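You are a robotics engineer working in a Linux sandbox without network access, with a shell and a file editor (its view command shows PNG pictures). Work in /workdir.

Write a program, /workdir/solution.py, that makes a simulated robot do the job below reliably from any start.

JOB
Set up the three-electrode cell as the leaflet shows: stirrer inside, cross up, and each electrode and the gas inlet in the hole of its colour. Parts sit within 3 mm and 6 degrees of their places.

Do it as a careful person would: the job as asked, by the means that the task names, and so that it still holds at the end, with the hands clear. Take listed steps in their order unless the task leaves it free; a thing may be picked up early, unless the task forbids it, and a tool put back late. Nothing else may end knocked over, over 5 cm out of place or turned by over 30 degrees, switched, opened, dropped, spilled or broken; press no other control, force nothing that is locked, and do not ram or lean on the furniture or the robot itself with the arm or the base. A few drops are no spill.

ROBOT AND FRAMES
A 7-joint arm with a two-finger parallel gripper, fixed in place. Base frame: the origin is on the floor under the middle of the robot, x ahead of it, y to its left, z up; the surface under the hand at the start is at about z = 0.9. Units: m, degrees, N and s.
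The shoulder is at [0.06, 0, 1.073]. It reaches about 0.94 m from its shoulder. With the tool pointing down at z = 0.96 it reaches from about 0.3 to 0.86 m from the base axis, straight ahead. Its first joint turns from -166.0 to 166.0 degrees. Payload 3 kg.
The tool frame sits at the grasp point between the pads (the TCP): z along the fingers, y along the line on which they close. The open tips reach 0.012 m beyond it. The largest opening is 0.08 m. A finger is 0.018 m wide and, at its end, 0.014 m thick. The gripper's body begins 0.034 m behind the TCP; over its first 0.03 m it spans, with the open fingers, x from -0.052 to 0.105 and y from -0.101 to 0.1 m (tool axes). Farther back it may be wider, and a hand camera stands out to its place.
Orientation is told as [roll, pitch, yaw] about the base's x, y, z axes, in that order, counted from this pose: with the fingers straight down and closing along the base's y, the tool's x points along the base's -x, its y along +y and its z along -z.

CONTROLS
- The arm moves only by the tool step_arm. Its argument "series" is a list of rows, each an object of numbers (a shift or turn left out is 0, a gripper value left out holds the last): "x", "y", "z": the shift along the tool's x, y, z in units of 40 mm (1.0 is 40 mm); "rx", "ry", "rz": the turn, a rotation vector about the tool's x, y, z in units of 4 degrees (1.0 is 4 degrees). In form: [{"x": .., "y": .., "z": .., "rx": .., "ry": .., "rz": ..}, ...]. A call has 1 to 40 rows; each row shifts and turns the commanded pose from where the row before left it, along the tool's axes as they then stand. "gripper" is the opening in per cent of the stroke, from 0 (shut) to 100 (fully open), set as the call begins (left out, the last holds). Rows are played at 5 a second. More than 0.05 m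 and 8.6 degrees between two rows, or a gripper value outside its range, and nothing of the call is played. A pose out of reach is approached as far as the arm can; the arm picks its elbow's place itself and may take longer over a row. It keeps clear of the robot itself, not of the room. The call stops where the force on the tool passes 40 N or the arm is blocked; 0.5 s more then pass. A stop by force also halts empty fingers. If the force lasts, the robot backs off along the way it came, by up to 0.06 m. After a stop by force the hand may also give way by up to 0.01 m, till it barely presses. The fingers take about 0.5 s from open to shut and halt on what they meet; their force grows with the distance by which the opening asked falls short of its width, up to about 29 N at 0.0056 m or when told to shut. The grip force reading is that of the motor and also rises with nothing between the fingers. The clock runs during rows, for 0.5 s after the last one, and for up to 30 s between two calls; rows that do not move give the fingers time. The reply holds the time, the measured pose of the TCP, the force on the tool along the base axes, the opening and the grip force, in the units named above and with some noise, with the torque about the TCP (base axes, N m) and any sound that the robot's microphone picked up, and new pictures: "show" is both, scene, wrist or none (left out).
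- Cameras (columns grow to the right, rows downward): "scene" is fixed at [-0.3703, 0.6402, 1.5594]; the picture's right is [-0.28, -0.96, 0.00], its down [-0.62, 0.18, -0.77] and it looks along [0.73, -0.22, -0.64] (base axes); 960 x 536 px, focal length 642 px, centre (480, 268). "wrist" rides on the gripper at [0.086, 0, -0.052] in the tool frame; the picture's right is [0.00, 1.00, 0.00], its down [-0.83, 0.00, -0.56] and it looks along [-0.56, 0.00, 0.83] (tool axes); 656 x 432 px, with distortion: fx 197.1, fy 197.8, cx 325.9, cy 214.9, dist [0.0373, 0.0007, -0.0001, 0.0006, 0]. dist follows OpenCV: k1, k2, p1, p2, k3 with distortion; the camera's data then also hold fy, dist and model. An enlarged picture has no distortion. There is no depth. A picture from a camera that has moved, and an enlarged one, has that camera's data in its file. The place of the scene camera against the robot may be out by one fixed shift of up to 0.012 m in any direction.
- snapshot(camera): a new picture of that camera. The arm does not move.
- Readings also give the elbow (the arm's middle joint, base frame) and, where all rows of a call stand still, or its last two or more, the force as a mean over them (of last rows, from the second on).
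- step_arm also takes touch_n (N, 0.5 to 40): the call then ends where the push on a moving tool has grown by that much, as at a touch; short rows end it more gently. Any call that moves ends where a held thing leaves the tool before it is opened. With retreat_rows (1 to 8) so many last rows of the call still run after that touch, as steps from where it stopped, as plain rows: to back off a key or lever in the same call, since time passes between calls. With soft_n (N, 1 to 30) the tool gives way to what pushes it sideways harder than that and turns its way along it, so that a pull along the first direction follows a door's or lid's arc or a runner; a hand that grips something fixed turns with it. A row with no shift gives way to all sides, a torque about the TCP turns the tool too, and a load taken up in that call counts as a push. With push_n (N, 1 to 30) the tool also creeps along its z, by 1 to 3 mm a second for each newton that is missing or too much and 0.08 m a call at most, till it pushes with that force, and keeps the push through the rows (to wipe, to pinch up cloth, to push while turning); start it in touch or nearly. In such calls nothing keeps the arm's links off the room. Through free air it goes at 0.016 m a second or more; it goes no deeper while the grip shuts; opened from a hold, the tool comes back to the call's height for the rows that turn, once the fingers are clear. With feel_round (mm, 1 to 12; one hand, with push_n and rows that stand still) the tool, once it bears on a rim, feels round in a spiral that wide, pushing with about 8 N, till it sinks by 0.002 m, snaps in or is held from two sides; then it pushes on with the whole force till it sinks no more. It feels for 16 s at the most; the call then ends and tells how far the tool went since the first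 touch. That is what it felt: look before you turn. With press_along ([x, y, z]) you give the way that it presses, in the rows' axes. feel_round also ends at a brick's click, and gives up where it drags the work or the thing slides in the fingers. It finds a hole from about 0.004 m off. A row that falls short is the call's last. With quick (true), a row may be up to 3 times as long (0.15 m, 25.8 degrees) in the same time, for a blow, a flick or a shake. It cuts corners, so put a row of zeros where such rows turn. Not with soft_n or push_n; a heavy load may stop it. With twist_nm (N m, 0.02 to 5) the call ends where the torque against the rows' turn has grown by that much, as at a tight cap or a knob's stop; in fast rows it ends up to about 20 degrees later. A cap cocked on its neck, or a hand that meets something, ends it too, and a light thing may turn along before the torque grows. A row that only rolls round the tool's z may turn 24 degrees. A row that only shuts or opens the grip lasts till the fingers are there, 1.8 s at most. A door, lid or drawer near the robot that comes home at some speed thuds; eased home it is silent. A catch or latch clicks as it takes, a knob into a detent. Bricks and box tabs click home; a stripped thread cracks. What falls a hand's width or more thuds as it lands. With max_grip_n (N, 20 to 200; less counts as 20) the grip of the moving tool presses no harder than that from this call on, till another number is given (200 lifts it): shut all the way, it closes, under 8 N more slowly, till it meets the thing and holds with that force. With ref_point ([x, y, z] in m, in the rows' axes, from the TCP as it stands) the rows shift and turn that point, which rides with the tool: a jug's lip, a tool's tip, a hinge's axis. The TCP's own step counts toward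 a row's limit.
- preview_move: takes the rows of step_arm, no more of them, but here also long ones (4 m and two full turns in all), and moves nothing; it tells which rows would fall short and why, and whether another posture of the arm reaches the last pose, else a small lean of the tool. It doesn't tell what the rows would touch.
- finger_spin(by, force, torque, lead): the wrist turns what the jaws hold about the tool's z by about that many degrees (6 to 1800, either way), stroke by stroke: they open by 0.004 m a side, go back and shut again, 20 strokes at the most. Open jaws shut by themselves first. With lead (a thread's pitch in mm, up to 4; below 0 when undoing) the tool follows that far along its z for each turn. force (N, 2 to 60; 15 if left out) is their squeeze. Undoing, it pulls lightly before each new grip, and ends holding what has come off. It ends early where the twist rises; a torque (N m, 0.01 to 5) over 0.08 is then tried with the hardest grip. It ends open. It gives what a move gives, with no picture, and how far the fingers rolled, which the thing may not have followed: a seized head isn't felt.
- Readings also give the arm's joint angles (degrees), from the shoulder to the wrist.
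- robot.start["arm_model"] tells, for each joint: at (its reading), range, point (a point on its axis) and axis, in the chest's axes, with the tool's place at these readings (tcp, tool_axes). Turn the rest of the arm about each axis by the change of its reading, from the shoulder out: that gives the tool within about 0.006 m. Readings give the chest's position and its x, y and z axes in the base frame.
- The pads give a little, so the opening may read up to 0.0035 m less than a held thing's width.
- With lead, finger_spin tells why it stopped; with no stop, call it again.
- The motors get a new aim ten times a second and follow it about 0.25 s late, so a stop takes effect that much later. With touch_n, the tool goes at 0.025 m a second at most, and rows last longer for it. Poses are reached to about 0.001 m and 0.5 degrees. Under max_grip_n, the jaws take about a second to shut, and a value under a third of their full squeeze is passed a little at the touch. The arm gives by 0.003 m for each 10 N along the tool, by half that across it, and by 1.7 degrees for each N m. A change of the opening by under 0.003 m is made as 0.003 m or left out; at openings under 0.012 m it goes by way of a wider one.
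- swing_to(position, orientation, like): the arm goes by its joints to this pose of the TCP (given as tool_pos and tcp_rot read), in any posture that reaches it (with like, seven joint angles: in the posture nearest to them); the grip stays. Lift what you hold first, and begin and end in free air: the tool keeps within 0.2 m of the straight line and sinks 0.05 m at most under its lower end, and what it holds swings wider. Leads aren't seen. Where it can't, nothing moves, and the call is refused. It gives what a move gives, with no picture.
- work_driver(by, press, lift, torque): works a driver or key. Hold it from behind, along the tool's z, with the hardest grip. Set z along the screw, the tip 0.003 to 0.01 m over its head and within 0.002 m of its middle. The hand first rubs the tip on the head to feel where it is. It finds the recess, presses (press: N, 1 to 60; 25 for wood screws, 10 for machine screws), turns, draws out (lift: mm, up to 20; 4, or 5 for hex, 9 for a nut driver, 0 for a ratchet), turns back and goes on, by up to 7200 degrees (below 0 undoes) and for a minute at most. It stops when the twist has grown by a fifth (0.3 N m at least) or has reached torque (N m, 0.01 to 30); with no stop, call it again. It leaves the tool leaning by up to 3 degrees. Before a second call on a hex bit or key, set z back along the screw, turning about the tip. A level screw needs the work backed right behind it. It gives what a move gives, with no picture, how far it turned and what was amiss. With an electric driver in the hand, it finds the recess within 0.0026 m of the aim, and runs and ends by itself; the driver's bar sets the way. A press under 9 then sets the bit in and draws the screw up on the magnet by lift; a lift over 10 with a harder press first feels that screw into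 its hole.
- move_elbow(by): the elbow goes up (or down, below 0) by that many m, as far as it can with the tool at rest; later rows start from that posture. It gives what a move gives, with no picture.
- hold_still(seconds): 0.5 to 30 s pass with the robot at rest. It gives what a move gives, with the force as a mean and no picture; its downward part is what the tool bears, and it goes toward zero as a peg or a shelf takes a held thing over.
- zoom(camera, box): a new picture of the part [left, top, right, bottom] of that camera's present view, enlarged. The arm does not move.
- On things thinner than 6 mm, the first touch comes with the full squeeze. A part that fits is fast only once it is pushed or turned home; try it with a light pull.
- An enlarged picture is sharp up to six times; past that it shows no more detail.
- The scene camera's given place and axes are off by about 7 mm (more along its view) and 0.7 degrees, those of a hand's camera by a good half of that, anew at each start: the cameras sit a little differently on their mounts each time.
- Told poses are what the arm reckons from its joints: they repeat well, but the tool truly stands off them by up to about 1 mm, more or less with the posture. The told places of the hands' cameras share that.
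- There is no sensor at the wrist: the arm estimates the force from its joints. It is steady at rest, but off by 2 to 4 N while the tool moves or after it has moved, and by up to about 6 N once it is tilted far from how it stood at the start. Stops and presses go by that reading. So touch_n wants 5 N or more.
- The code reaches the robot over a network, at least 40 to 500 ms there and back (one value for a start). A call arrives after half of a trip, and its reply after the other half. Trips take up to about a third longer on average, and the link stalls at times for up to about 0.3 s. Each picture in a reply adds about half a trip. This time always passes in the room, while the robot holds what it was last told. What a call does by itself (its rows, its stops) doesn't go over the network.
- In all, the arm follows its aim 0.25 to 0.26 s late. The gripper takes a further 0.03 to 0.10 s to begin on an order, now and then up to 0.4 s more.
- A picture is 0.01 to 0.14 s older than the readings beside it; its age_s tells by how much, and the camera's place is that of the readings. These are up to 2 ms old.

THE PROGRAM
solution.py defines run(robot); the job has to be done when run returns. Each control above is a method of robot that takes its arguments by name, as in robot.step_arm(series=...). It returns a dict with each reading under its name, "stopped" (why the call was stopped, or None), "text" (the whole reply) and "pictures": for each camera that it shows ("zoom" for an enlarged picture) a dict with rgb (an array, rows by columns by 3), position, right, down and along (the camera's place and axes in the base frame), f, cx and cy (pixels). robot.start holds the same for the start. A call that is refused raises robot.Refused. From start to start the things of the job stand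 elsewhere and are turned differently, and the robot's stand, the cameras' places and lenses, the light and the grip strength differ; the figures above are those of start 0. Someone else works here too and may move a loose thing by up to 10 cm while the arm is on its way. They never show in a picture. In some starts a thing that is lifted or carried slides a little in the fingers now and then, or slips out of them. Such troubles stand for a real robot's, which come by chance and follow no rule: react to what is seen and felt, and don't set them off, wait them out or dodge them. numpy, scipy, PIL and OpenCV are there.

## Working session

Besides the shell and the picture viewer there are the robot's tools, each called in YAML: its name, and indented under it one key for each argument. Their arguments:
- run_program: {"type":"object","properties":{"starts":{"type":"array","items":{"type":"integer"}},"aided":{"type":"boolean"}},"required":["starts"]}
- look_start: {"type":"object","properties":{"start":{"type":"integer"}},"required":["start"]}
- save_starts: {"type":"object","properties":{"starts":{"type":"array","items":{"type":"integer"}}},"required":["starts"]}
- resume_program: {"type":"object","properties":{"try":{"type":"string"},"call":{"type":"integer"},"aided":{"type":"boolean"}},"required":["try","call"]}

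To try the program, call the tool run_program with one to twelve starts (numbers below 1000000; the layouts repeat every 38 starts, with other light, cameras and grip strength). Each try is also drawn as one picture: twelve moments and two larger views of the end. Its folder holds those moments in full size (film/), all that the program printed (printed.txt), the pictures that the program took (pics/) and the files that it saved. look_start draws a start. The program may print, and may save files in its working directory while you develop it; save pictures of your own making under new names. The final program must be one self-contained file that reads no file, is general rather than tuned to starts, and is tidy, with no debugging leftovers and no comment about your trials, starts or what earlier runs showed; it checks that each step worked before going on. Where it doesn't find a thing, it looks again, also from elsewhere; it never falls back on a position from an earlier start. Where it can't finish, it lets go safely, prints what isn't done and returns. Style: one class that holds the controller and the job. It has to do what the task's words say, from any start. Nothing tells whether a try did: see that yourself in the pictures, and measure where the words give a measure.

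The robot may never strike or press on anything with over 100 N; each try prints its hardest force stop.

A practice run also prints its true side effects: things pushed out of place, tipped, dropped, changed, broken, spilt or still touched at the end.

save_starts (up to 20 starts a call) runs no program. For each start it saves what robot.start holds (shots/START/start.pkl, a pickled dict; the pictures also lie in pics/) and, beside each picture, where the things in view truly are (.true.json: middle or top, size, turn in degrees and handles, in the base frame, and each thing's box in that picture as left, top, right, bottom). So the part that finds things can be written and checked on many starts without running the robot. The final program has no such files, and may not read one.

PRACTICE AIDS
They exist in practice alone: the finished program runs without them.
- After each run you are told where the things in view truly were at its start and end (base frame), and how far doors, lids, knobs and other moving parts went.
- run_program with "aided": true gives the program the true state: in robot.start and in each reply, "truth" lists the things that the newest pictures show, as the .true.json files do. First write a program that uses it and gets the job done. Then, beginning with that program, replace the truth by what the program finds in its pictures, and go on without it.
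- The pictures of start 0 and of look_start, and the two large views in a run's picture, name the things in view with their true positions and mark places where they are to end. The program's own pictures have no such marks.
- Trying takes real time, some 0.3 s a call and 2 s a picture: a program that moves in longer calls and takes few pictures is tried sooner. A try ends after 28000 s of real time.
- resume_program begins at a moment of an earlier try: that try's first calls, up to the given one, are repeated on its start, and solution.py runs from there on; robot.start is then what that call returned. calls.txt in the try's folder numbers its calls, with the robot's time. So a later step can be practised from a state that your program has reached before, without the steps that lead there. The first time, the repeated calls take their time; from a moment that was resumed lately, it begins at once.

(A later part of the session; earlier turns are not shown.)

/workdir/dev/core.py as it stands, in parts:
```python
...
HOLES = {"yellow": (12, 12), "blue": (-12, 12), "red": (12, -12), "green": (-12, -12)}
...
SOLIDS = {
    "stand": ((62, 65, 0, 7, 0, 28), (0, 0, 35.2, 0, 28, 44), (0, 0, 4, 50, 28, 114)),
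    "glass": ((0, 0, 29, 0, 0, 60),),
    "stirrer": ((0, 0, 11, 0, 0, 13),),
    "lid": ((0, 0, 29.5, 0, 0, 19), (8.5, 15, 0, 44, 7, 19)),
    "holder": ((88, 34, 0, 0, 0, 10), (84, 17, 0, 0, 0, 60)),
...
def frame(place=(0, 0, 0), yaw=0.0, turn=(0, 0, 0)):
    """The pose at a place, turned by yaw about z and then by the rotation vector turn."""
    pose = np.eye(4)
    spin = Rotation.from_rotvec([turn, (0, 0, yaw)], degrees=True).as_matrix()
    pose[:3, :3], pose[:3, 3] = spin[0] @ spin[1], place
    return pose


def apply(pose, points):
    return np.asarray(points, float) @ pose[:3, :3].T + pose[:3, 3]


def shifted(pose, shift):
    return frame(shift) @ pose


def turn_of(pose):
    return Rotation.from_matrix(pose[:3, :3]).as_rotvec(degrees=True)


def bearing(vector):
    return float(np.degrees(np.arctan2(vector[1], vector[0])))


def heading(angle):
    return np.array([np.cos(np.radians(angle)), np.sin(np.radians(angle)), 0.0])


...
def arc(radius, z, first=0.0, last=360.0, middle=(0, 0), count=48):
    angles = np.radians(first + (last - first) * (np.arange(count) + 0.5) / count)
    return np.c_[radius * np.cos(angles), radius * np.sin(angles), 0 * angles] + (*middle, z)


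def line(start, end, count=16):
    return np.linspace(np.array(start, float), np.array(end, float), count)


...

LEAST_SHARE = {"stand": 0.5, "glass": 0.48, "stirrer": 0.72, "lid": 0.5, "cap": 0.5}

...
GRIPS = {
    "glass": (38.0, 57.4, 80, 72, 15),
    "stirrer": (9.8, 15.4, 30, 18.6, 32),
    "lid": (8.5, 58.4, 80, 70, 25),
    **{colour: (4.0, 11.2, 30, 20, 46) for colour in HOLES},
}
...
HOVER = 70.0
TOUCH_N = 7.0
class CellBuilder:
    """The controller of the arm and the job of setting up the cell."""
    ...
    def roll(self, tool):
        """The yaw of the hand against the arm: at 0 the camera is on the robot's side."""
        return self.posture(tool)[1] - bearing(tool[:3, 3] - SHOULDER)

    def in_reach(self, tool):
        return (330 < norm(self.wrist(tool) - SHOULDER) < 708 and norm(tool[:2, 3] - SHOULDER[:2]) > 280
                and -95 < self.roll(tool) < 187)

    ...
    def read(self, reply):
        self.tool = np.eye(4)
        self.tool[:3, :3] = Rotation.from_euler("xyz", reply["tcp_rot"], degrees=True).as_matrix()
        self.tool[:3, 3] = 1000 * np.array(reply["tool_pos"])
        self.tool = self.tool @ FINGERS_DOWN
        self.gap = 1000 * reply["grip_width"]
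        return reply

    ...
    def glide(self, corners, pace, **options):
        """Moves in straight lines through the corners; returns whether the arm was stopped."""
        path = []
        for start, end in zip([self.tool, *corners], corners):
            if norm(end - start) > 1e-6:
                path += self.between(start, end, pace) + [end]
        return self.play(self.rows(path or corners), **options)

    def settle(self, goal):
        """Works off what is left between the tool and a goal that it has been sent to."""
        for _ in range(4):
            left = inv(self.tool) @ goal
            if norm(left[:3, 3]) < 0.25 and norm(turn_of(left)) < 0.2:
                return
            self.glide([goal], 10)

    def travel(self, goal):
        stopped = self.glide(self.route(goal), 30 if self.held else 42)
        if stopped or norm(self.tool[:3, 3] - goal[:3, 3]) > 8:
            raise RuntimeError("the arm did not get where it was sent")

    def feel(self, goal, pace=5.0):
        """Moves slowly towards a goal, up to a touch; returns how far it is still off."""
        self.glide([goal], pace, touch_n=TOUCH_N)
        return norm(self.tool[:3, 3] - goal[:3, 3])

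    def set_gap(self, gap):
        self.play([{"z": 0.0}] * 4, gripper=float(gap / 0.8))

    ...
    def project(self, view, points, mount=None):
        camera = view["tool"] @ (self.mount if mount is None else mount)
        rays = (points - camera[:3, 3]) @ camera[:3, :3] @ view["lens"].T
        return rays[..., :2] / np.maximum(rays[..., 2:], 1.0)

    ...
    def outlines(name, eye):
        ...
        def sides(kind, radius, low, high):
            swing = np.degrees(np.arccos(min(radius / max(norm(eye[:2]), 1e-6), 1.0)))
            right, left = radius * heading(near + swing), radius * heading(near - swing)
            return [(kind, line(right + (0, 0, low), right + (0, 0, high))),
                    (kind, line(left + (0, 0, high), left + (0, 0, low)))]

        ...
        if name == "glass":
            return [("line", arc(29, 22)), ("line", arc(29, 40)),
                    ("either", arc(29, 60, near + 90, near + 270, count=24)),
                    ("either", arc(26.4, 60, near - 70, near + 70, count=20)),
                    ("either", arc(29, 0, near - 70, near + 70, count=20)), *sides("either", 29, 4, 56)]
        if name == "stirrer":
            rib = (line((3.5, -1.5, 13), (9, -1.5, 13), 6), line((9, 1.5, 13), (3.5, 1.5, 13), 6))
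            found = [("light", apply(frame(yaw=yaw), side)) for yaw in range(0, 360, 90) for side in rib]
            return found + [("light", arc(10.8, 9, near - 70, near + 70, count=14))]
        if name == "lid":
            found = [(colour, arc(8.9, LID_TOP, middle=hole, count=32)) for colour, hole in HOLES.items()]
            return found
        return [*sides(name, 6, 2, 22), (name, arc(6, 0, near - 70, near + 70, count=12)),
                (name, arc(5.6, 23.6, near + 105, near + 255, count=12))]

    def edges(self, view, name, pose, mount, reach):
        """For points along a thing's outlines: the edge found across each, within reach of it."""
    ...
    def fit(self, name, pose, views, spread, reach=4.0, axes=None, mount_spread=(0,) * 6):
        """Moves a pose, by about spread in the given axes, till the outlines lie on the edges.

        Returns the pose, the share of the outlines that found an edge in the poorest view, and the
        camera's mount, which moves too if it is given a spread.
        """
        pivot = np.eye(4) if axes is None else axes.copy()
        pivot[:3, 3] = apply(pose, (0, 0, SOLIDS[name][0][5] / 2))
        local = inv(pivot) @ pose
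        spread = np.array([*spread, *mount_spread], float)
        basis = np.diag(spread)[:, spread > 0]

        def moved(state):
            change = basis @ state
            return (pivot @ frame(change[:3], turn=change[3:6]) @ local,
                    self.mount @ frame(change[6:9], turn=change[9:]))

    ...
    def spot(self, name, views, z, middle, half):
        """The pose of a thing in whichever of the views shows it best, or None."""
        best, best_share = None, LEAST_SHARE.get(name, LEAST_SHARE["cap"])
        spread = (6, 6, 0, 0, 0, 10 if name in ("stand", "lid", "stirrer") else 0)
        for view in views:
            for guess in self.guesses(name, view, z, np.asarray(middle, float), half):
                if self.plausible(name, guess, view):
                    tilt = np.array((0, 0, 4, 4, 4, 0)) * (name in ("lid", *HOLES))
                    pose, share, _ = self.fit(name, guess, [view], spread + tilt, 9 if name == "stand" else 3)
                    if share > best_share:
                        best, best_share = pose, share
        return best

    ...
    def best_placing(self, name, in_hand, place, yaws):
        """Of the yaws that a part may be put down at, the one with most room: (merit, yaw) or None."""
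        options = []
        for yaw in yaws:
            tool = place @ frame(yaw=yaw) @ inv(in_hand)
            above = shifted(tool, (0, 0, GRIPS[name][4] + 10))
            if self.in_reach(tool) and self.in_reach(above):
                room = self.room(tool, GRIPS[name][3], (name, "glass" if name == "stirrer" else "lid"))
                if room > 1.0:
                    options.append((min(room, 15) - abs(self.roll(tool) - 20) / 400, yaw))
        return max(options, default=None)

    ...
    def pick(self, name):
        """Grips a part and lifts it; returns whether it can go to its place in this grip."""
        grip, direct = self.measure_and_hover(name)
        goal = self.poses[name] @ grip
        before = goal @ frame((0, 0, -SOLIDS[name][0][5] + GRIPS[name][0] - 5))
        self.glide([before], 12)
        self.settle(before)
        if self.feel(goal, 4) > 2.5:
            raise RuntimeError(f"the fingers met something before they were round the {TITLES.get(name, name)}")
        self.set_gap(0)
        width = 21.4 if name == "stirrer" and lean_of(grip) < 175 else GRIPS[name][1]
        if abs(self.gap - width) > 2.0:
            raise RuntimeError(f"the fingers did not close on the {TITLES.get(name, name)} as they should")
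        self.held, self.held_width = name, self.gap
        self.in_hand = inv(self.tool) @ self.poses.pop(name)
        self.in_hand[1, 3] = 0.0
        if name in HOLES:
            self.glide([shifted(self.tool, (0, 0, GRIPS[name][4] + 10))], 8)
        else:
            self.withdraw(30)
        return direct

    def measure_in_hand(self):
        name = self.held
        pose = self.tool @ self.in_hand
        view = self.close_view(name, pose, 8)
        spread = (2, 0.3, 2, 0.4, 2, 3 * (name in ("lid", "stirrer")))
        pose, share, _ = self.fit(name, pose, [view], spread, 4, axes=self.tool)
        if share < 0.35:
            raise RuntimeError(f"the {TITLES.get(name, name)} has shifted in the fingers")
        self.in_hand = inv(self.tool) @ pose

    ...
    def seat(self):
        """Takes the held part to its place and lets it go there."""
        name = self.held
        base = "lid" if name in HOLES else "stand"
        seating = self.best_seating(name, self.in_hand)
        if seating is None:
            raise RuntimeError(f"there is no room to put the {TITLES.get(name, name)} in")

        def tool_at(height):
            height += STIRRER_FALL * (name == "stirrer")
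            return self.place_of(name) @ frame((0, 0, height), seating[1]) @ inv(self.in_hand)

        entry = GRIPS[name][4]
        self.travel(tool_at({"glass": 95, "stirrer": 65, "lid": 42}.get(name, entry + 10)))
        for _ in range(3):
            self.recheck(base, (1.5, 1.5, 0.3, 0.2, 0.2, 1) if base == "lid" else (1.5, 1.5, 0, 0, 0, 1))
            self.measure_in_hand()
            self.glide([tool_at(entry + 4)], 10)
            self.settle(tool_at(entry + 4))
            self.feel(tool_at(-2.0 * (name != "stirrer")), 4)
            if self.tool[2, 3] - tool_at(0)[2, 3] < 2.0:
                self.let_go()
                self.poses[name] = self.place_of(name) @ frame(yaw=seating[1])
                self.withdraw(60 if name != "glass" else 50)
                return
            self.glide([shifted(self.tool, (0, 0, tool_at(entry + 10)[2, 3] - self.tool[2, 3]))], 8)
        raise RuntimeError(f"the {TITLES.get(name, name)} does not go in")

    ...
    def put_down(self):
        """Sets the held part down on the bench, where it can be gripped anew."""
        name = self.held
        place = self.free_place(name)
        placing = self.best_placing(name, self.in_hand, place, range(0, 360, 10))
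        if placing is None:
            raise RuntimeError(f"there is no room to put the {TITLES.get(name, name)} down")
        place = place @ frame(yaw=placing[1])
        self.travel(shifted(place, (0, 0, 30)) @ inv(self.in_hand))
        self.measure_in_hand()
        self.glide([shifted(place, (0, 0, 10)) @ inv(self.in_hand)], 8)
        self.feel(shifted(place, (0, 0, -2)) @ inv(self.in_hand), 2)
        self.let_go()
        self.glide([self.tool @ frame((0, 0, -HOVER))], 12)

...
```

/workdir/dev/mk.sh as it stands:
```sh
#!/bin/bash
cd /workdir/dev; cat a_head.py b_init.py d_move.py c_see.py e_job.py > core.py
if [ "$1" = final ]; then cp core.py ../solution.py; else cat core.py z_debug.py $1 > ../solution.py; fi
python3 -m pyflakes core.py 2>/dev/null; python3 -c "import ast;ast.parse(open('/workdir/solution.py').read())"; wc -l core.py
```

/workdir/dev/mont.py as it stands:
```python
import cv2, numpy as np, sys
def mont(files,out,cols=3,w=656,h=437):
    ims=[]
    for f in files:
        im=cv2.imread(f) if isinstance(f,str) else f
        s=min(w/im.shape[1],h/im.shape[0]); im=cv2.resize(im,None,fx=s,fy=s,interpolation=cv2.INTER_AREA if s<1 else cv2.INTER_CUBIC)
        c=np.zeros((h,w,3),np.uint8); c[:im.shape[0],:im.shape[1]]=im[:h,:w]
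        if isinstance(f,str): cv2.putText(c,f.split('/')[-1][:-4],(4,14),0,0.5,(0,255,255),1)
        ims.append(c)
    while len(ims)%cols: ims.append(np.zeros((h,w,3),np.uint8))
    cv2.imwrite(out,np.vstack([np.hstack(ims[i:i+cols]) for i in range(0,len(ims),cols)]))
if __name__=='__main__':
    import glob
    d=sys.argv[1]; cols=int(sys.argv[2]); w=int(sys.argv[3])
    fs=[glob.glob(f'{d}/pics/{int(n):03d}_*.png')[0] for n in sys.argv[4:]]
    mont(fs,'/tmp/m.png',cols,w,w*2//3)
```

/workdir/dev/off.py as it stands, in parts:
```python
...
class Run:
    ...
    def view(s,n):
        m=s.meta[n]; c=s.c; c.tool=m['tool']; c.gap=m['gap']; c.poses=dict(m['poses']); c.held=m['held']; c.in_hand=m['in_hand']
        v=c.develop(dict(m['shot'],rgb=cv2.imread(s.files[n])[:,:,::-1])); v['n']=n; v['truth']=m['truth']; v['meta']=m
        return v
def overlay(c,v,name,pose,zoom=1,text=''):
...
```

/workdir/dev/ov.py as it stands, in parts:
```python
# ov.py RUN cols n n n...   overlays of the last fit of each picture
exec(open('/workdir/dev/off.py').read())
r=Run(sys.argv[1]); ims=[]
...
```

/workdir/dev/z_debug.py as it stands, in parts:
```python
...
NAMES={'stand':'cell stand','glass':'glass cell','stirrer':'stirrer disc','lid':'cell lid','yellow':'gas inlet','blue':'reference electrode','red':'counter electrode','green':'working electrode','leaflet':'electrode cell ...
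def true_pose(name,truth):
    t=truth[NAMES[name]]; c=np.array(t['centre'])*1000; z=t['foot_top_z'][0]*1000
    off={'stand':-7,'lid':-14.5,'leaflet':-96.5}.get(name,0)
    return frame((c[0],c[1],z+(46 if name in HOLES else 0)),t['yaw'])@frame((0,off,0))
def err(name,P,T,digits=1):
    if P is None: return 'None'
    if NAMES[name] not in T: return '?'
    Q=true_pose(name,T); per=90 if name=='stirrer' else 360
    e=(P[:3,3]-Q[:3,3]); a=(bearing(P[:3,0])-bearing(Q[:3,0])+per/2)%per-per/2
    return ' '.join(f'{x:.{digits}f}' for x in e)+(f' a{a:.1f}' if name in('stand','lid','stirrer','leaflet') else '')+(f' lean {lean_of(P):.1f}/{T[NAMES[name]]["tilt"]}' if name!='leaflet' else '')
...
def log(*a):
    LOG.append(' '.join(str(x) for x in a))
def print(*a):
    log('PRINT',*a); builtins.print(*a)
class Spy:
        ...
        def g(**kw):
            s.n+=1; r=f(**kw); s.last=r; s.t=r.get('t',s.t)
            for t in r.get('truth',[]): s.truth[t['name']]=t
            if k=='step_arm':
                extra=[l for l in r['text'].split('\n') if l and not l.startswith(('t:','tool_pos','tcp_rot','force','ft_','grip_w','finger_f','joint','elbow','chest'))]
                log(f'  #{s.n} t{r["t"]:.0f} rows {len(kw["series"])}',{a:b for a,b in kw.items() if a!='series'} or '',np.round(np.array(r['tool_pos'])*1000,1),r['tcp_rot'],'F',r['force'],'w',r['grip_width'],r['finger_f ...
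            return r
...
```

View /tmp/m.png

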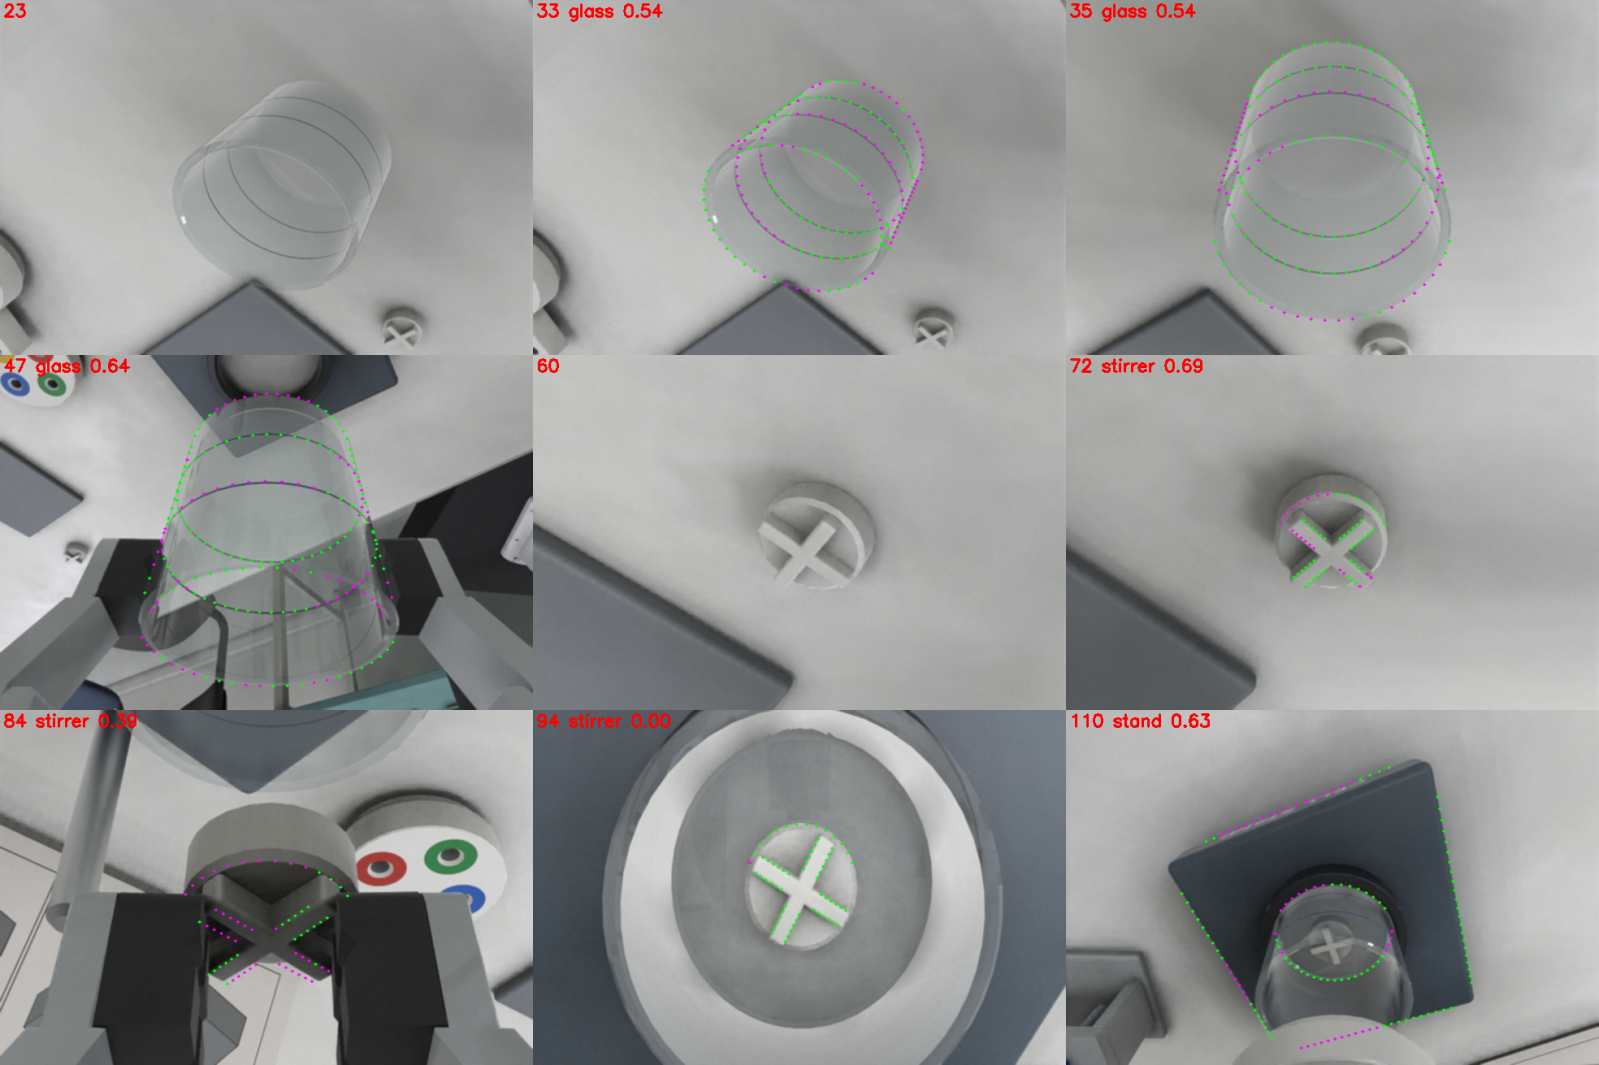

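```bash
cd /workdir; cat > dev/ed.py <<'E'
def rep(f,*pairs):
    p=f'/workdir/dev/{f}.py'; s=open(p).read()
    for a,b in zip(pairs[::2],pairs[1::2]):
        assert s.count(a)==1,(s.count(a),a)
        s=s.replace(a,b)
    open(p,'w').write(s)
def swap(f,start,end,new):
    p=f'/workdir/dev/{f}.py'; s=open(p).read(); a=s.index(start); b=s.index(end,a+1) if end else len(s)
    open(p,'w').write(s[:a]+new+s[b:])
E
python3 - <<'E'
import sys; sys.path.insert(0,'/workdir/dev')
from ed import *
swap('d_move','    def settle(','    def travel(','')
swap('d_move','    def feel(','    def set_gap','''    def feel(self, goal, stages, lead=(0, 0, 0), pace=5.0):
        """Shifts the tool towards a goal, up to a touch; returns how far it is still off.

        It stops at each of the stages (shifts from the goal) to work off its error, which it
        counts at the leading point of the tool frame.
        """
        for stage in stages:
            way = apply(goal, lead) + stage - apply(self.tool, lead)
            if self.glide([shifted(self.tool, way)], pace, touch_n=TOUCH_N):
                break
        return norm(apply(goal, lead) - apply(self.tool, lead))

''')
rep('e_job','''        before = goal @ frame((0, 0, -SOLIDS[name][0][5] + GRIPS[name][0] - 5))
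        self.glide([before], 12)
        self.settle(before)
        if self.feel(goal, 4) > 2.5:''','''        self.glide([goal @ frame((0, 0, 15 - HOVER))], 10)
        if self.feel(goal, np.outer((-30, -10, 0), goal[:3, 2])) > 2.5:''',
'''            self.glide([tool_at(entry + 4)], 10)
            self.settle(tool_at(entry + 4))
            self.feel(tool_at(-2.0 * (name != "stirrer")), 4)
            if self.tool[2, 3] - tool_at(0)[2, 3] < 2.0:''','''            self.glide([tool_at(entry + 16)], 10)
            heights = (entry + 8, entry + 2, 0 if name == "stirrer" else -2.5)
            lead = apply(self.in_hand, (0, 0, -46 * (name in HOLES)))
            self.feel(tool_at(0), np.outer(heights, (0, 0, 1)), lead, 4)
            if self.tool[2, 3] - tool_at(0)[2, 3] < 2.0:''',
'"lid": 42}.get(name, entry + 10)','"lid": 48}.get(name, entry + 22)',
'tool_at(entry + 10)[2, 3] - self','tool_at(entry + 22)[2, 3] - self',
'''        self.feel(shifted(place, (0, 0, -2)) @ inv(self.in_hand), 2)''','''        self.feel(place @ inv(self.in_hand), [(0, 0, -2)], pace=2)''',
'''        pose, share, _ = self.fit(name, pose, [view], spread, 4, axes=self.tool)
        if share < 0.35:''','''        pose, share, _ = self.fit("held stirrer" if name == "stirrer" else name, pose, [view], spread, 4, self.tool)
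        if share < 0.25:''',
'3 * (name in ("lid", "stirrer")))\n        pose, share, _ = self.fit("held','3 * (name == "lid"))\n        pose, share, _ = self.fit("held',
'GRIPS[name][4] + 10))\n            if self.in_reach(tool)','GRIPS[name][4] + 22))\n            if self.in_reach(tool)',
)
rep('c_see','''            return found + [("light", arc(10.8, 9, near - 70, near + 70, count=14))]
''','''            return found + [("light", arc(10.8, 9, near - 70, near + 70, count=14))]
        if name == "held stirrer":
            return [("either", arc(11, 0, near - 75, near + 75, count=24)), *sides("either", 11, 1, 8),
                    ("either", arc(11, 8.6, near - 60, near + 60, count=16))]
''','SOLIDS[name][0][5] / 2))\n        local','SOLIDS[name.split()[-1]][0][5] / 2))\n        local',
'np.array((0, 0, 4, 4, 4, 0)) * (name in ("lid", *HOLES))','np.array((0, 0, 4, 4, 4, 0)) * (name == "lid")')
rep('b_init','"glass": 0.48, "stirrer": 0.72','"glass": 0.42, "stirrer": 0.6')
rep('z_debug',"    if NAMES[name] not in T: return '?'","    name=name.split()[-1]\n    if NAMES[name] not in T: return '?'")
E
cat > dev/lg.sh <<'E'
#!/bin/bash
# key lines of a run's log
grep -v '^  #' /workdir/runs/$1/log.txt | grep -E "${2:-.}" | cut -c1-${3:-150}
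E
chmod +x dev/lg.sh; dev/mk.sh
```

```text
971 core.py
```

run_program:
  starts: [0,1,3,4,5,7]
  aided: true

```text
start 0: the program ran to its end; ended at 194 s after 119 calls; force stops 0; side effects: none; picture: runs/012_start0/film.png
truly, at the start (base frame, m): cell stand middle [0.325, 0.544, 0.957], turned -52.0 degrees; glass cell middle [0.112, 0.605, 0.93], turned 64.0 degrees; stirrer disc middle [0.071, 0.702, 0.907], turned 132.0 degrees; cell lid middle [0.284, 0.706, 0.909], turned 8.0 degrees; reference electrode middle [0.423, 0.42, 0.953], turned -73.0 degrees; working electrode middle [0.434, 0.382, 0.953], turned -73.0 degrees; gas inlet middle [0.446, 0.343, 0.954], turned -73.0 degrees; counter electrode middle [0.457, 0.305, 0.953], turned -73.0 degrees; electrode holder middle [0.44, 0.363, 0.93], turned -73.0 degrees
truly, at the end (base frame, m): cell stand middle [0.325, 0.544, 0.957], turned -52.0 degrees; glass cell middle [0.319, 0.539, 0.96], turned 151.0 degrees; stirrer disc middle [0.319, 0.538, 0.94], turned 126.0 degrees; cell lid middle [0.331, 0.548, 0.992], turned -51.0 degrees; reference electrode middle [0.423, 0.42, 0.953], turned -73.0 degrees; working electrode middle [0.434, 0.382, 0.953], turned -73.0 degrees; gas inlet middle [0.337, 0.537, 0.996], turned -40.0 degrees; counter electrode middle [0.457, 0.305, 0.953], turned -73.0 degrees; electrode cell leaflet middle [0.549, 0.674, 1.033], turned -45.0 degrees; electrode holder middle [0.44, 0.363, 0.93], turned -73.0 degrees; lid rest middle [0.172, 0.766, 0.903], turned -45.0 degrees
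the gas inlet does not sit in its place
done: ['glass', 'stirrer', 'lid']
cpu 17 t 194 calls 119

start 1: the program ran to its end; ended at 143 s after 79 calls; force stops 0; side effects: none; picture: runs/012_start1/film.png
truly, at the start (base frame, m): cell stand middle [0.423, 0.515, 0.957], turned -38.0 degrees; glass cell middle [0.357, 0.637, 0.93], turned -57.0 degrees; stirrer disc middle [0.45, 0.825, 0.907], turned 22.0 degrees; cell lid middle [0.27, 0.582, 0.909], turned -116.0 degrees; reference electrode middle [0.497, 0.421, 0.953], turned -33.0 degrees; working electrode middle [0.531, 0.399, 0.953], turned -33.0 degrees; gas inlet middle [0.564, 0.377, 0.954], turned -33.0 degrees; counter electrode middle [0.598, 0.356, 0.953], turned -33.0 degrees; electrode holder middle [0.547, 0.388, 0.93], turned -33.0 degrees
truly, at the end (base frame, m): cell stand middle [0.423, 0.515, 0.957], turned -38.0 degrees; glass cell middle [0.419, 0.51, 0.96], turned 50.0 degrees; stirrer disc middle [0.45, 0.825, 0.907], turned 22.0 degrees; cell lid middle [0.27, 0.582, 0.909], turned -116.0 degrees; reference electrode middle [0.497, 0.421, 0.953], turned -33.0 degrees; working electrode middle [0.531, 0.399, 0.953], turned -33.0 degrees; gas inlet middle [0.564, 0.377, 0.954], turned -33.0 degrees; counter electrode middle [0.598, 0.356, 0.953], turned -33.0 degrees
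the views of the stand do not agree
there is no room to grip the stirrer
there is no room to grip the stirrer
there is no room to grip the stirrer
there is no room to grip the stirrer
there is no room to grip the stirrer
there is no room to grip the stirrer
there is no room to grip the stirrer
there is no room to grip the stirrer
there is no room to grip the stirrer
there is no room to grip the stirrer
there is no room to grip the stirrer
done: ['glass']
cpu 18 t 143 calls 79

start 3: the program ran to its end; ended at 300 s after 140 calls; force stops 0; side effects: none; picture: runs/012_start3/film.png
truly, at the start (base frame, m): cell stand middle [0.441, 0.483, 0.957], turned 136.0 degrees; glass cell middle [0.385, 0.692, 0.93], turned 33.0 degrees; stirrer disc middle [0.315, 0.626, 0.907], turned 122.0 degrees; cell lid middle [0.281, 0.516, 0.909], turned 165.0 degrees; reference electrode middle [0.535, 0.4, 0.953], turned -65.0 degrees; working electrode middle [0.551, 0.364, 0.953], turned -65.0 degrees; gas inlet middle [0.568, 0.328, 0.954], turned -65.0 degrees; counter electrode middle [0.585, 0.291, 0.953], turned -65.0 degrees
truly, at the end (base frame, m): cell stand middle [0.441, 0.483, 0.957], turned 136.0 degrees; glass cell middle [0.446, 0.489, 0.96], turned 31.0 degrees; stirrer disc middle [0.446, 0.488, 0.94], turned 133.0 degrees; cell lid middle [0.435, 0.478, 0.992], turned 138.0 degrees; reference electrode middle [0.535, 0.4, 0.953], turned -65.0 degrees; working electrode middle [0.551, 0.364, 0.953], turned -65.0 degrees; gas inlet middle [0.428, 0.488, 0.996], turned -54.0 degrees; counter electrode middle [0.585, 0.291, 0.953], turned -65.0 degrees; electrode cell leaflet middle [0.607, 0.678, 1.033], turned -45.0 degrees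; electrode holder middle [0.56, 0.346, 0.93], turned -65.0 degrees; lid rest middle [0.278, 0.73, 0.903], turned -45.0 degrees
the views of the stand do not agree
the views of the stand do not agree
the gas inlet does not sit in its place
done: ['glass', 'stirrer', 'lid']
cpu 24 t 299 calls 140

start 4: the program ran to its end; ended at 65 s after 33 calls; force stops 0; side effects: none; picture: runs/012_start4/film.png
truly, at the start (base frame, m): cell stand middle [0.256, 0.539, 0.957], turned 19.0 degrees; glass cell middle [0.298, 0.701, 0.93], turned 3.0 degrees; stirrer disc middle [0.21, 0.672, 0.907], turned -133.0 degrees; cell lid middle [0.043, 0.825, 0.909], turned 45.0 degrees; reference electrode middle [0.487, 0.449, 0.953], turned -25.0 degrees; working electrode middle [0.523, 0.433, 0.953], turned -25.0 degrees; gas inlet middle [0.56, 0.416, 0.954], turned -25.0 degrees; counter electrode middle [0.596, 0.399, 0.953], turned -25.0 degrees; electrode cell leaflet middle [0.501, 0.713, 1.033], turned -45.0 degrees; electrode holder middle [0.542, 0.424, 0.93], turned -25.0 degrees; lid rest middle [0.172, 0.766, 0.903], turned -45.0 degrees
truly, at the end (base frame, m): cell stand middle [0.256, 0.539, 0.957], turned 19.0 degrees; glass cell middle [0.195, 0.701, 0.932], turned -83.0 degrees; stirrer disc middle [0.208, 0.666, 0.907], turned -139.0 degrees; cell lid middle [0.043, 0.825, 0.909], turned 45.0 degrees; reference electrode middle [0.487, 0.449, 0.953], turned -25.0 degrees; working electrode middle [0.523, 0.433, 0.953], turned -25.0 degrees; gas inlet middle [0.56, 0.416, 0.954], turned -25.0 degrees; counter electrode middle [0.596, 0.399, 0.953], turned -25.0 degrees; electrode cell leaflet middle [0.501, 0.713, 1.033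], turned -45.0 degrees; lid rest middle [0.172, 0.766, 0.903], turned -45.0 degrees; wash bottle middle [0.621, 0.905, 1.005], turned 165.0 degrees; electrode holder middle [0.542, 0.424, 0.93], turned -25.0 degrees; safety goggles middle [0.446, 1.039, 0.937], turned 140.0 degrees
the glass slipped out of the fingers
done: []
cpu 15 t 65 calls 33

start 5: the program ran to its end; ended at 144 s after 71 calls; force stops 0; side effects: none; picture: runs/012_start5/film.png
truly, at the start (base frame, m): cell stand middle [0.434, 0.49, 0.957], turned -74.0 degrees; glass cell middle [0.33, 0.586, 0.93], turned -145.0 degrees; stirrer disc middle [0.399, 0.646, 0.907], turned 121.0 degrees; cell lid middle [0.466, 0.697, 0.909], turned -116.0 degrees; reference electrode middle [0.625, 0.523, 0.953], turned -46.0 degrees; working electrode middle [0.652, 0.495, 0.953], turned -46.0 degrees; gas inlet middle [0.68, 0.466, 0.954], turned -46.0 degrees; counter electrode middle [0.708, 0.437, 0.953], turned -46.0 degrees
truly, at the end (base frame, m): cell stand middle [0.434, 0.49, 0.957], turned -74.0 degrees; glass cell middle [0.428, 0.488, 0.96], turned -63.0 degrees; stirrer disc middle [0.399, 0.646, 0.907], turned 121.0 degrees; cell lid middle [0.466, 0.697, 0.909], turned -116.0 degrees; reference electrode middle [0.625, 0.523, 0.953], turned -46.0 degrees; working electrode middle [0.652, 0.495, 0.953], turned -46.0 degrees; gas inlet middle [0.68, 0.466, 0.954], turned -46.0 degrees; counter electrode middle [0.708, 0.437, 0.953], turned -46.0 degrees; electrode holder middle [0.666, 0.48, 0.93], turned -46.0 degrees; electrode cell leaflet middle [0.651, 0.756, 1.033], turned -45.0 degrees; lid rest middle [0.313, 0.837, 0.903], turned -45.0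 degrees
the views of the stand do not agree
the views of the stand do not agree
the views of the stand do not agree
the glass does not sit in its place
done: []
cpu 20 t 143 calls 71

start 7: the program ran to its end; ended at 218 s after 119 calls; force stops 0; side effects: none; picture: runs/012_start7/film.png
truly, at the start (base frame, m): cell stand middle [0.414, 0.518, 0.957], turned -103.0 degrees; glass cell middle [0.295, 0.365, 0.93], turned 133.0 degrees; stirrer disc middle [0.239, 0.516, 0.907], turned 167.0 degrees; cell lid middle [0.206, 0.769, 0.909], turned -18.0 degrees; reference electrode middle [0.581, 0.322, 0.953], turned -60.0 degrees; working electrode middle [0.601, 0.287, 0.953], turned -60.0 degrees; gas inlet middle [0.621, 0.252, 0.954], turned -60.0 degrees; counter electrode middle [0.641, 0.218, 0.953], turned -60.0 degrees; electrode holder middle [0.611, 0.27, 0.93], turned -60.0 degrees
truly, at the end (base frame, m): cell stand middle [0.414, 0.518, 0.957], turned -103.0 degrees; glass cell middle [0.407, 0.52, 0.96], turned -161.0 degrees; stirrer disc middle [0.407, 0.52, 0.94], turned 166.0 degrees; cell lid middle [0.422, 0.516, 0.992], turned -102.0 degrees; reference electrode middle [0.581, 0.322, 0.953], turned -60.0 degrees; working electrode middle [0.601, 0.287, 0.953], turned -60.0 degrees; gas inlet middle [0.416, 0.505, 0.996], turned -84.0 degrees; counter electrode middle [0.641, 0.218, 0.953], turned -60.0 degrees; electrode cell leaflet middle [0.607, 0.607, 1.033], turned -45.0 degrees; lid rest middle [0.278, 0.66, 0.903], turned -45.0 degrees; electrode holder middle [0.611, 0.27, 0.93], turned -60.0 degrees; wash bottle middle [0.727, 0.799, 1.005], turned 165.0 degrees
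the gas inlet does not sit in its place
done: ['glass', 'stirrer', 'lid']
cpu 17 t 218 calls 119
```

```bash
cd /workdir; tail -n 9 runs/012_start4/log.txt | cut -c1-420; for k in 1 3 5; do dev/lg.sh 012_start$k 'leaflet|fit stand .*,|mount'; done; dev/lg.sh 012_start3 | tail -n 14
```

```text
  #28 t57 rows 7 {'touch_n': 7.0} [297.  701.7 978.4] [-0.1, -0.6, 80.1] F [-0.7, 0.5, 0.8] w 0.08 0.0  err [ 0.4 -0.3 -0.9] [-0.  0. -0.]
  #29 t58 rows 5 {'touch_n': 7.0} [297.3 701.6 959.5] [-0.1, -0.6, 80.1] F [-1.6, -0.7, 2.8] w 0.08 0.1  err [ 0.1 -0.1  0.2] [-0.  0. -0.]
  #30 t60 rows 4 {'touch_n': 7.0} [297.6 701.9 949.4] [-0.1, -0.6, 80.1] F [-3.3, 1.1, 0.5] w 0.08 0.1  err [0.4 0.2 0.1] [-0.  0. -0.]
  #31 t61 rows 4 {'gripper': 0.0} [297.5 701.9 949.2] [-0.1, -0.6, 80.1] F [-3.2, 0.8, 0.8] w 0.0575 32.8 mean force: [-3.19, 0.89, 0.75]
  #32 t63 rows 4  [297.3 701.7 979.3] [-0.1, -0.6, 80.1] F [-3.5, -1.5, -0.1] w 0.0575 33.1  err [-0.2 -0.2  0.1] [-0.  0. -0.]
  #33 t65 rows 33  [ 297.8  701.2 1090.4] [-0.1, -0.6, 80.0] F [-1.0, -0.3, 2.9] w 0.0 24.8 stopped in row 5: the held thing left the tool; the commanded pose is now the measured one
PRINT the glass slipped out of the fingers
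PRINT done: []
PRINT cpu 15 t 65 calls 33
leaflet ?
fit stand [5, 7, 9, 11, 13, 15] share 0.47 moved [ 6.   1.2 -0.2] ERR -0.5 0.5 -0.2 a-0.0 lean 0.0/0
leaflet -3.2 1.4 0.0 a0.2
fit stand [19, 21, 23, 25, 27, 29] share 0.66 moved [6.2 1.3 0.8] ERR -0.2 0.4 0.8 a-0.1 lean 0.0/0
mount [-1.2  1.6  8.5] [-0.1  -0.07 -0.28] bench 900.77
leaflet ?
fit stand [5, 7, 9, 11, 13, 15] share 0.57 moved [-1.8 -8.9 -0.9] ERR -0.0 0.3 -0.9 a0.5 lean 0.0/0
leaflet 0.6 9.1 0.0 a0.9
fit stand [19, 21, 23, 25, 27, 29] share 0.56 moved [-1.5 -8.  -0.1] ERR 0.0 0.4 -0.1 a0.6 lean 0.0/0
leaflet 0.7 9.2 0.0 a0.7
fit stand [33, 35, 37, 39, 41, 43] share 0.62 moved [-1.6 -8.1 -0.2] ERR -0.2 0.4 -0.2 a0.5 lean 0.0/0
mount [-2.7 -4.9 -7.4] [0.08 0.25 0.17] bench 899.76
leaflet ?
fit stand [5, 7, 9, 11, 13, 15] share 0.48 moved [ 3.5 -1.3  0.7] ERR 0.3 -0.4 0.7 a0.3 lean 0.0/0
leaflet -3.1 3.8 0.0 a-0.7
fit stand [19, 21, 23, 25, 27, 29] share 0.51 moved [ 2.5 -1.5  0.1] ERR 0.2 -0.2 0.1 a0.4 lean 0.0/0
leaflet -3.7 3.4 0.0 a-0.7
fit stand [33, 35, 37, 39, 41, 43] share 0.46 moved [ 3.4 -1.4  0.6] ERR 0.3 -0.3 0.6 a0.2 lean 0.0/0
fit lid [117] share 1.00 moved [-0.1  0.3  0.1] ERR -0.2 0.6 -0.1 a0.6 lean 0.1/0
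===== yellow
grip yellow r 604 roll 27 slant 0 (30, True) room 4.0
spot yellow [120] ERR 0.1 -0.2 -0.2 lean 0.0/0
grip yellow r 605 roll 27 slant 0 (30, True) room 4.0
spot yellow [122] ERR 0.3 -0.2 -0.2 lean 0.0/0
fit yellow [120, 122] share 0.96 moved [ 0.  -0.  -0.1] ERR 0.3 -0.1 -0.6 lean 0.3/0
fit lid [131] share 1.00 moved [-0.2  0.1  0. ] ERR -0.4 0.7 -0.1 a0.6 lean 0.2/0
fit yellow [132] share 0.82 moved [0.6 0.7 0.3] ERR -0.3 1.1 0.2 lean 1.4/0
in hand yellow [-1.  -0.3 15.7] change [-0.9 -0.3 -0.3] [-0.2 -1.2  0. ]
spot yellow [140] ERR None
PRINT the gas inlet does not sit in its place
PRINT done: ['glass', 'stirrer', 'lid']
PRINT cpu 24 t 299 calls 140
```

View /workdir/runs/012_start4/film.png

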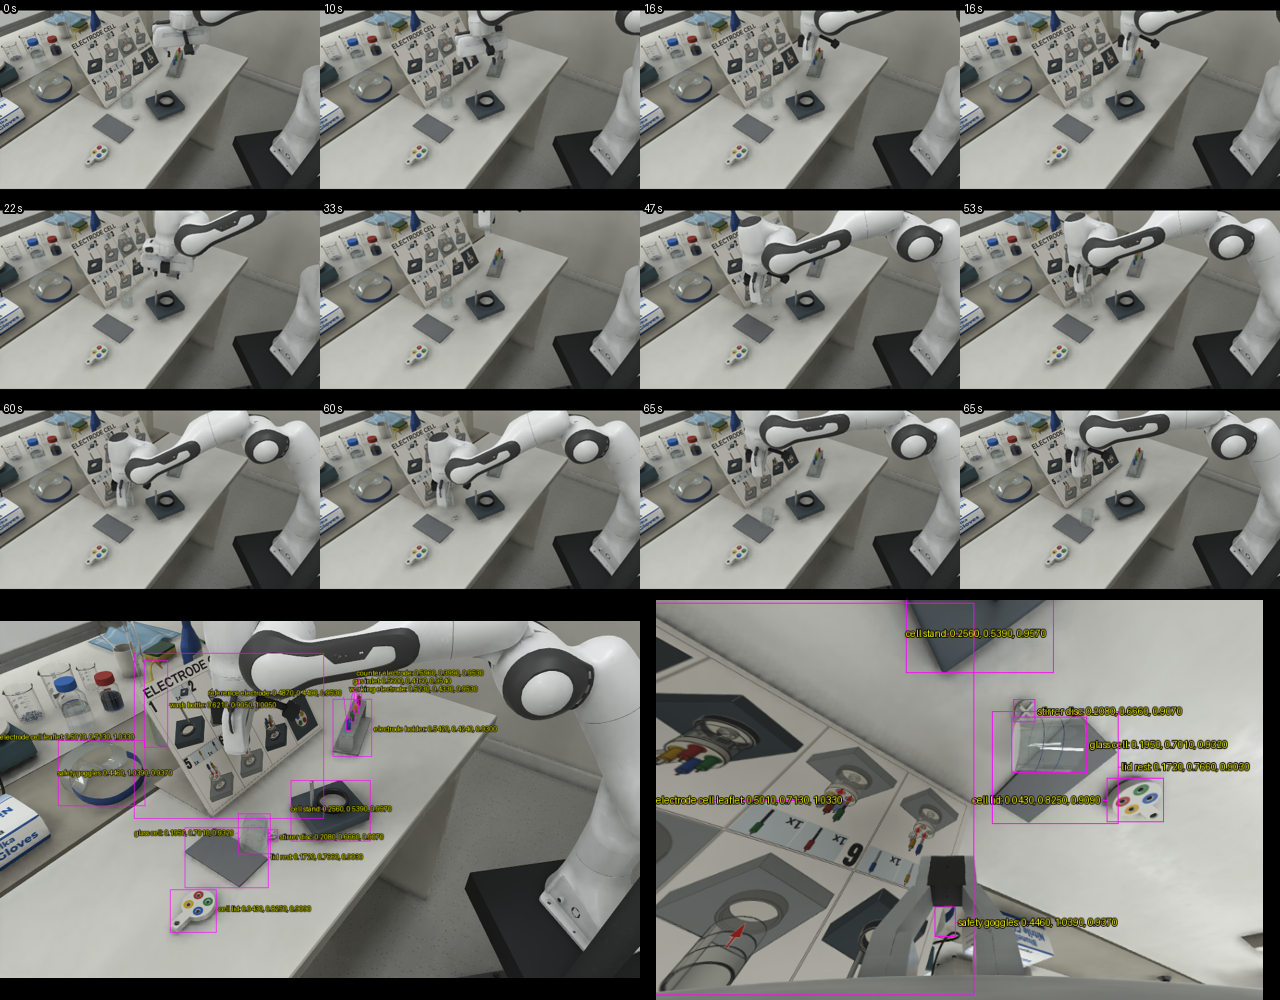

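```bash
cd /workdir; cat > dev/bundle.py <<'E'
exec(open('/workdir/dev/off.py').read())
from scipy.optimize import least_squares
from scipy.spatial import cKDTree
def mk(D):
  def outlines(name,eye):
    near=bearing(eye)
    def sides(kind,radius,low,high):
        swing=np.degrees(np.arccos(min(radius/max(norm(eye[:2]),1e-6),1.0)))
        right,left=radius*heading(near+swing),radius*heading(near-swing)
        return [(kind,line(right+(0,0,low),right+(0,0,high))),(kind,line(left+(0,0,high),left+(0,0,low)))]
    def through(points,radius,z):
        crossing=points+(eye-points)*(z-points[:,2:])/(eye[2]-points[:,2:]); return norm(crossing[:,:2],axis=1)<radius
    if name=='stand':
        floor,lip=arc(D['fr'],30),arc(D['lr'],D['lz'])
        found=[("light",floor,through(floor,27.5,42.3)),("light",lip,through(lip,27.5,30))]
        for top in (0,1):
            i=D['in']*(1-top); corners=np.array([(D['x']-i,D['y0']+i,0),(D['x']-i,D['y1']-i,0),(i-D['x'],D['y1']-i,0),(i-D['x'],D['y0']+i,0)])
            for k,(start,end) in enumerate(zip(corners,np.roll(corners,-1,axis=0))):
                facing=[eye[0]>62,eye[1]>72,eye[0]<-62,eye[1]<-58][k]
                if facing!=top: found.append(("dark",line(start,end,28)[3:-3]+(0,0,D['top'] if top else D['bot'])))
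        return found
    if name=='glass':
        return [("line",arc(D['rr'],D['z1'])),("line",arc(D['rr'],D['z2'])),("either",arc(D['ro'],60,near+90,near+270,count=24)),
                ("either",arc(D['ri'],D['zi'],near-70,near+70,count=20)),("either",arc(D['rf'],D['zf'],near-70,near+70,count=20)),*sides("either",D['rs'],4,56)]
    if name=='stirrer':
        w=D['w']; rib=(line((3.5,-w,13),(9,-w,13),6),line((9,w,13),(3.5,w,13),6))
        return [("light",apply(frame(yaw=yaw),side)) for yaw in range(0,360,90) for side in rib]+[("light",arc(D['r'],D['z'],near-70,near+70,count=14))]
    if name=='lid':
        return [(c,arc(D['r'],19,middle=np.array(h)*D['h']/12,count=32)) for c,h in HOLES.items()]
    return [*sides(name,D['r'],2,22),(name,arc(D['r'],D['z0'],near-70,near+70,count=12)),(name,arc(D['rt'],D['zt'],near+105,near+255,count=12))]
  return outlines
def bundle(kind,D,runs,mount_free=False):
    inst=[]
    for run in runs:
        r=Run(run); seen=0
        for name,ns,pose,mount,share in r.fits:
            if (name==kind or kind=='cap' and name in HOLES) and len(ns)>1 and share>0.3:
                V=[r.view(n) for n in ns]; T=V[-1]['truth']; c=CellBuilder(_rb); c.mount=mount
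                if NAMES[name] in T:
                    inst.append(dict(c=c,name=name,V=V,pose=pose,told=r.told,true=true_pose(name,T),run=run)); 
                    if mount_free: break
    keys=list(D); k=12 if mount_free else 6
    for it in range(4):
        for I in inst:
            c=I['c']; c.outlines=mk(D); I['m']=[]
            for v in I['V']:
                m,w=c.edges(v,I['name'],I['pose'],c.mount,1.5 if it<2 else .7); eye=apply(inv(I['pose']),c.eye(v))
                P=np.concatenate([o[1] for o in mk(D)(I['name'],eye)]); m=m[m[:,8]>0]; I['m'].append((m,cKDTree(P).query(m[:,:3])[1],eye))
        def res(I,x,d):
            c=I['c']; o=mk(d); P=I['pose']@frame(x[:3],turn=x[3:6]); M=c.mount@frame(x[6:9],turn=x[9:12]) if mount_free else c.mount; out=[]
            for v,(m,i,eye) in zip(I['V'],I['m']):
                X=np.concatenate([q[1] for q in o(I['name'],eye)])[i]; out.append(((c.project(v,apply(P,X),M)-m[:,5:7])*m[:,3:5]).sum(1))
            e=(P-I['true'])[:3,3]; pr=[e[:2]/1,[e[2]/.25],P[:2,2]*57.3/(.05 if kind!='cap' else .5),[x[5]/2]]
            if mount_free: dm=inv(I['told'])@M; pr+=[dm[:3,3]/4,turn_of(dm)/.4]
            return np.concatenate(out),np.concatenate(pr)
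        n=len(keys); H=np.eye(n+k*len(inst))*1e-3; g=np.zeros(len(H)); allr=[]
        for j,I in enumerate(inst):
            f=lambda z:np.concatenate(res(I,z[n:],{a:D[a]+b for a,b in zip(keys,z)}))
            r0,p0=res(I,np.zeros(k),D); f0=np.r_[r0,p0]; J=np.stack([(f(e*.01)-f0)/.01 for e in np.eye(n+k)],1); allr.append(r0)
            w=np.r_[1/(1+(r0/(1.5 if it<2 else .7))**2),np.ones(len(p0))]; ix=np.r_[:n,n+k*j:n+k*j+k]
            H[np.ix_(ix,ix)]+=J.T@(J*w[:,None]); g[ix]+=J.T@(w*f0)
        s=-np.linalg.solve(H,g); D={a:D[a]+b for a,b in zip(keys,s)}
        for j,I in enumerate(inst):
            x=s[n+k*j:n+k*j+k]; I['pose']=I['pose']@frame(x[:3],turn=x[3:6])
            if mount_free: I['c'].mount=I['c'].mount@frame(x[6:9],turn=x[9:12])
    print(kind,len(inst),'med px',np.median(abs(np.concatenate(allr))).round(2),{a:round(float(b),2) for a,b in D.items()},'sd',np.sqrt(np.diag(np.linalg.inv(H))[:n]).round(2))
    return inst
E
cat > /tmp/t.py <<'E'
exec(open('/workdir/dev/bundle.py').read())
runs=[f'012_start{k}' for k in (0,1,3,4,5,7)]
inst=bundle('stand',dict(fr=29.4,lr=29.4,lz=42.3,x=61.6,y0=-57.5,y1=71.6,top=27.7,bot=3,**{'in':0.}),runs,True)
for I in inst:
    d=inv(I['told'])@I['c'].mount; print(I['run'],d[:3,3].round(1),turn_of(d).round(2),(I['pose']-I['true'])[:3,3].round(2))
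I=inst[4]; mont([overlay(I['c'],v,'stand',I['pose']) for v in I['V']],'/tmp/m.png',3,533,355)
bundle('glass',dict(rr=29,z1=22,z2=40,ro=29,ri=26.4,zi=60,rf=29,zf=0,rs=29),runs)
bundle('stirrer',dict(w=1.5,r=10.8,z=9),runs)
bundle('lid',dict(r=8.9,h=12),runs)
bundle('cap',dict(r=6,z0=0,rt=5.6,zt=23.6),runs)
E
python3 /tmp/t.py
```

```text
stand 6 med px 0.23 {'fr': 29.31, 'lr': 29.16, 'lz': 41.73, 'x': 61.47, 'y0': -57.54, 'y1': 71.33, 'top': 28.04, 'bot': 1.17, 'in': 0.09} sd [0.04 0.06 0.16 0.03 0.04 0.04 0.1  0.17 0.04]
012_start0 [ 1.3 -0.7  6. ] [-0.12 -0.05 -0.06] [ 0.07 -0.43  0.13]
012_start1 [-1.6  0.7  8.6] [-0.23  0.06 -0.37] [-0.33  0.56  0.31]
012_start3 [-2.  -6.1 -7.5] [-0.17  0.06  0.19] [-0.03  0.19 -0.32]
012_start4 [4.3 0.5 3.4] [0.22 0.41 0.12] [-0.77  0.11 -0.04]
012_start5 [-1.1 -1.2  1.8] [-0.41 -0.12 -0.15] [ 0.46 -0.35  0.46]
012_start7 [-5.6  1.4 -6.8] [ 0.03 -0.09  0.09] [0.77 0.27 0.83]
glass 6 med px 0.35 {'rr': 29.08, 'z1': 22.61, 'z2': 40.85, 'ro': 28.93, 'ri': 26.35, 'zi': 59.01, 'rf': 28.92, 'zf': 1.61, 'rs': 28.72} sd [0.01 0.07 0.07 0.05 0.04 0.13 0.05 0.21 0.02]
stirrer 3 med px 0.43 {'w': 1.5, 'r': 11.05, 'z': 8.24} sd [0.01 0.09 0.19]
lid 3 med px 0.21 {'r': 8.85, 'h': 11.97} sd [0.01 0.01]
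cap 3 med px 0.14 {'r': 6.0, 'z0': 0.48, 'rt': 6.08, 'zt': 22.95} sd [0.01 0.17 0.11 0.24]
```

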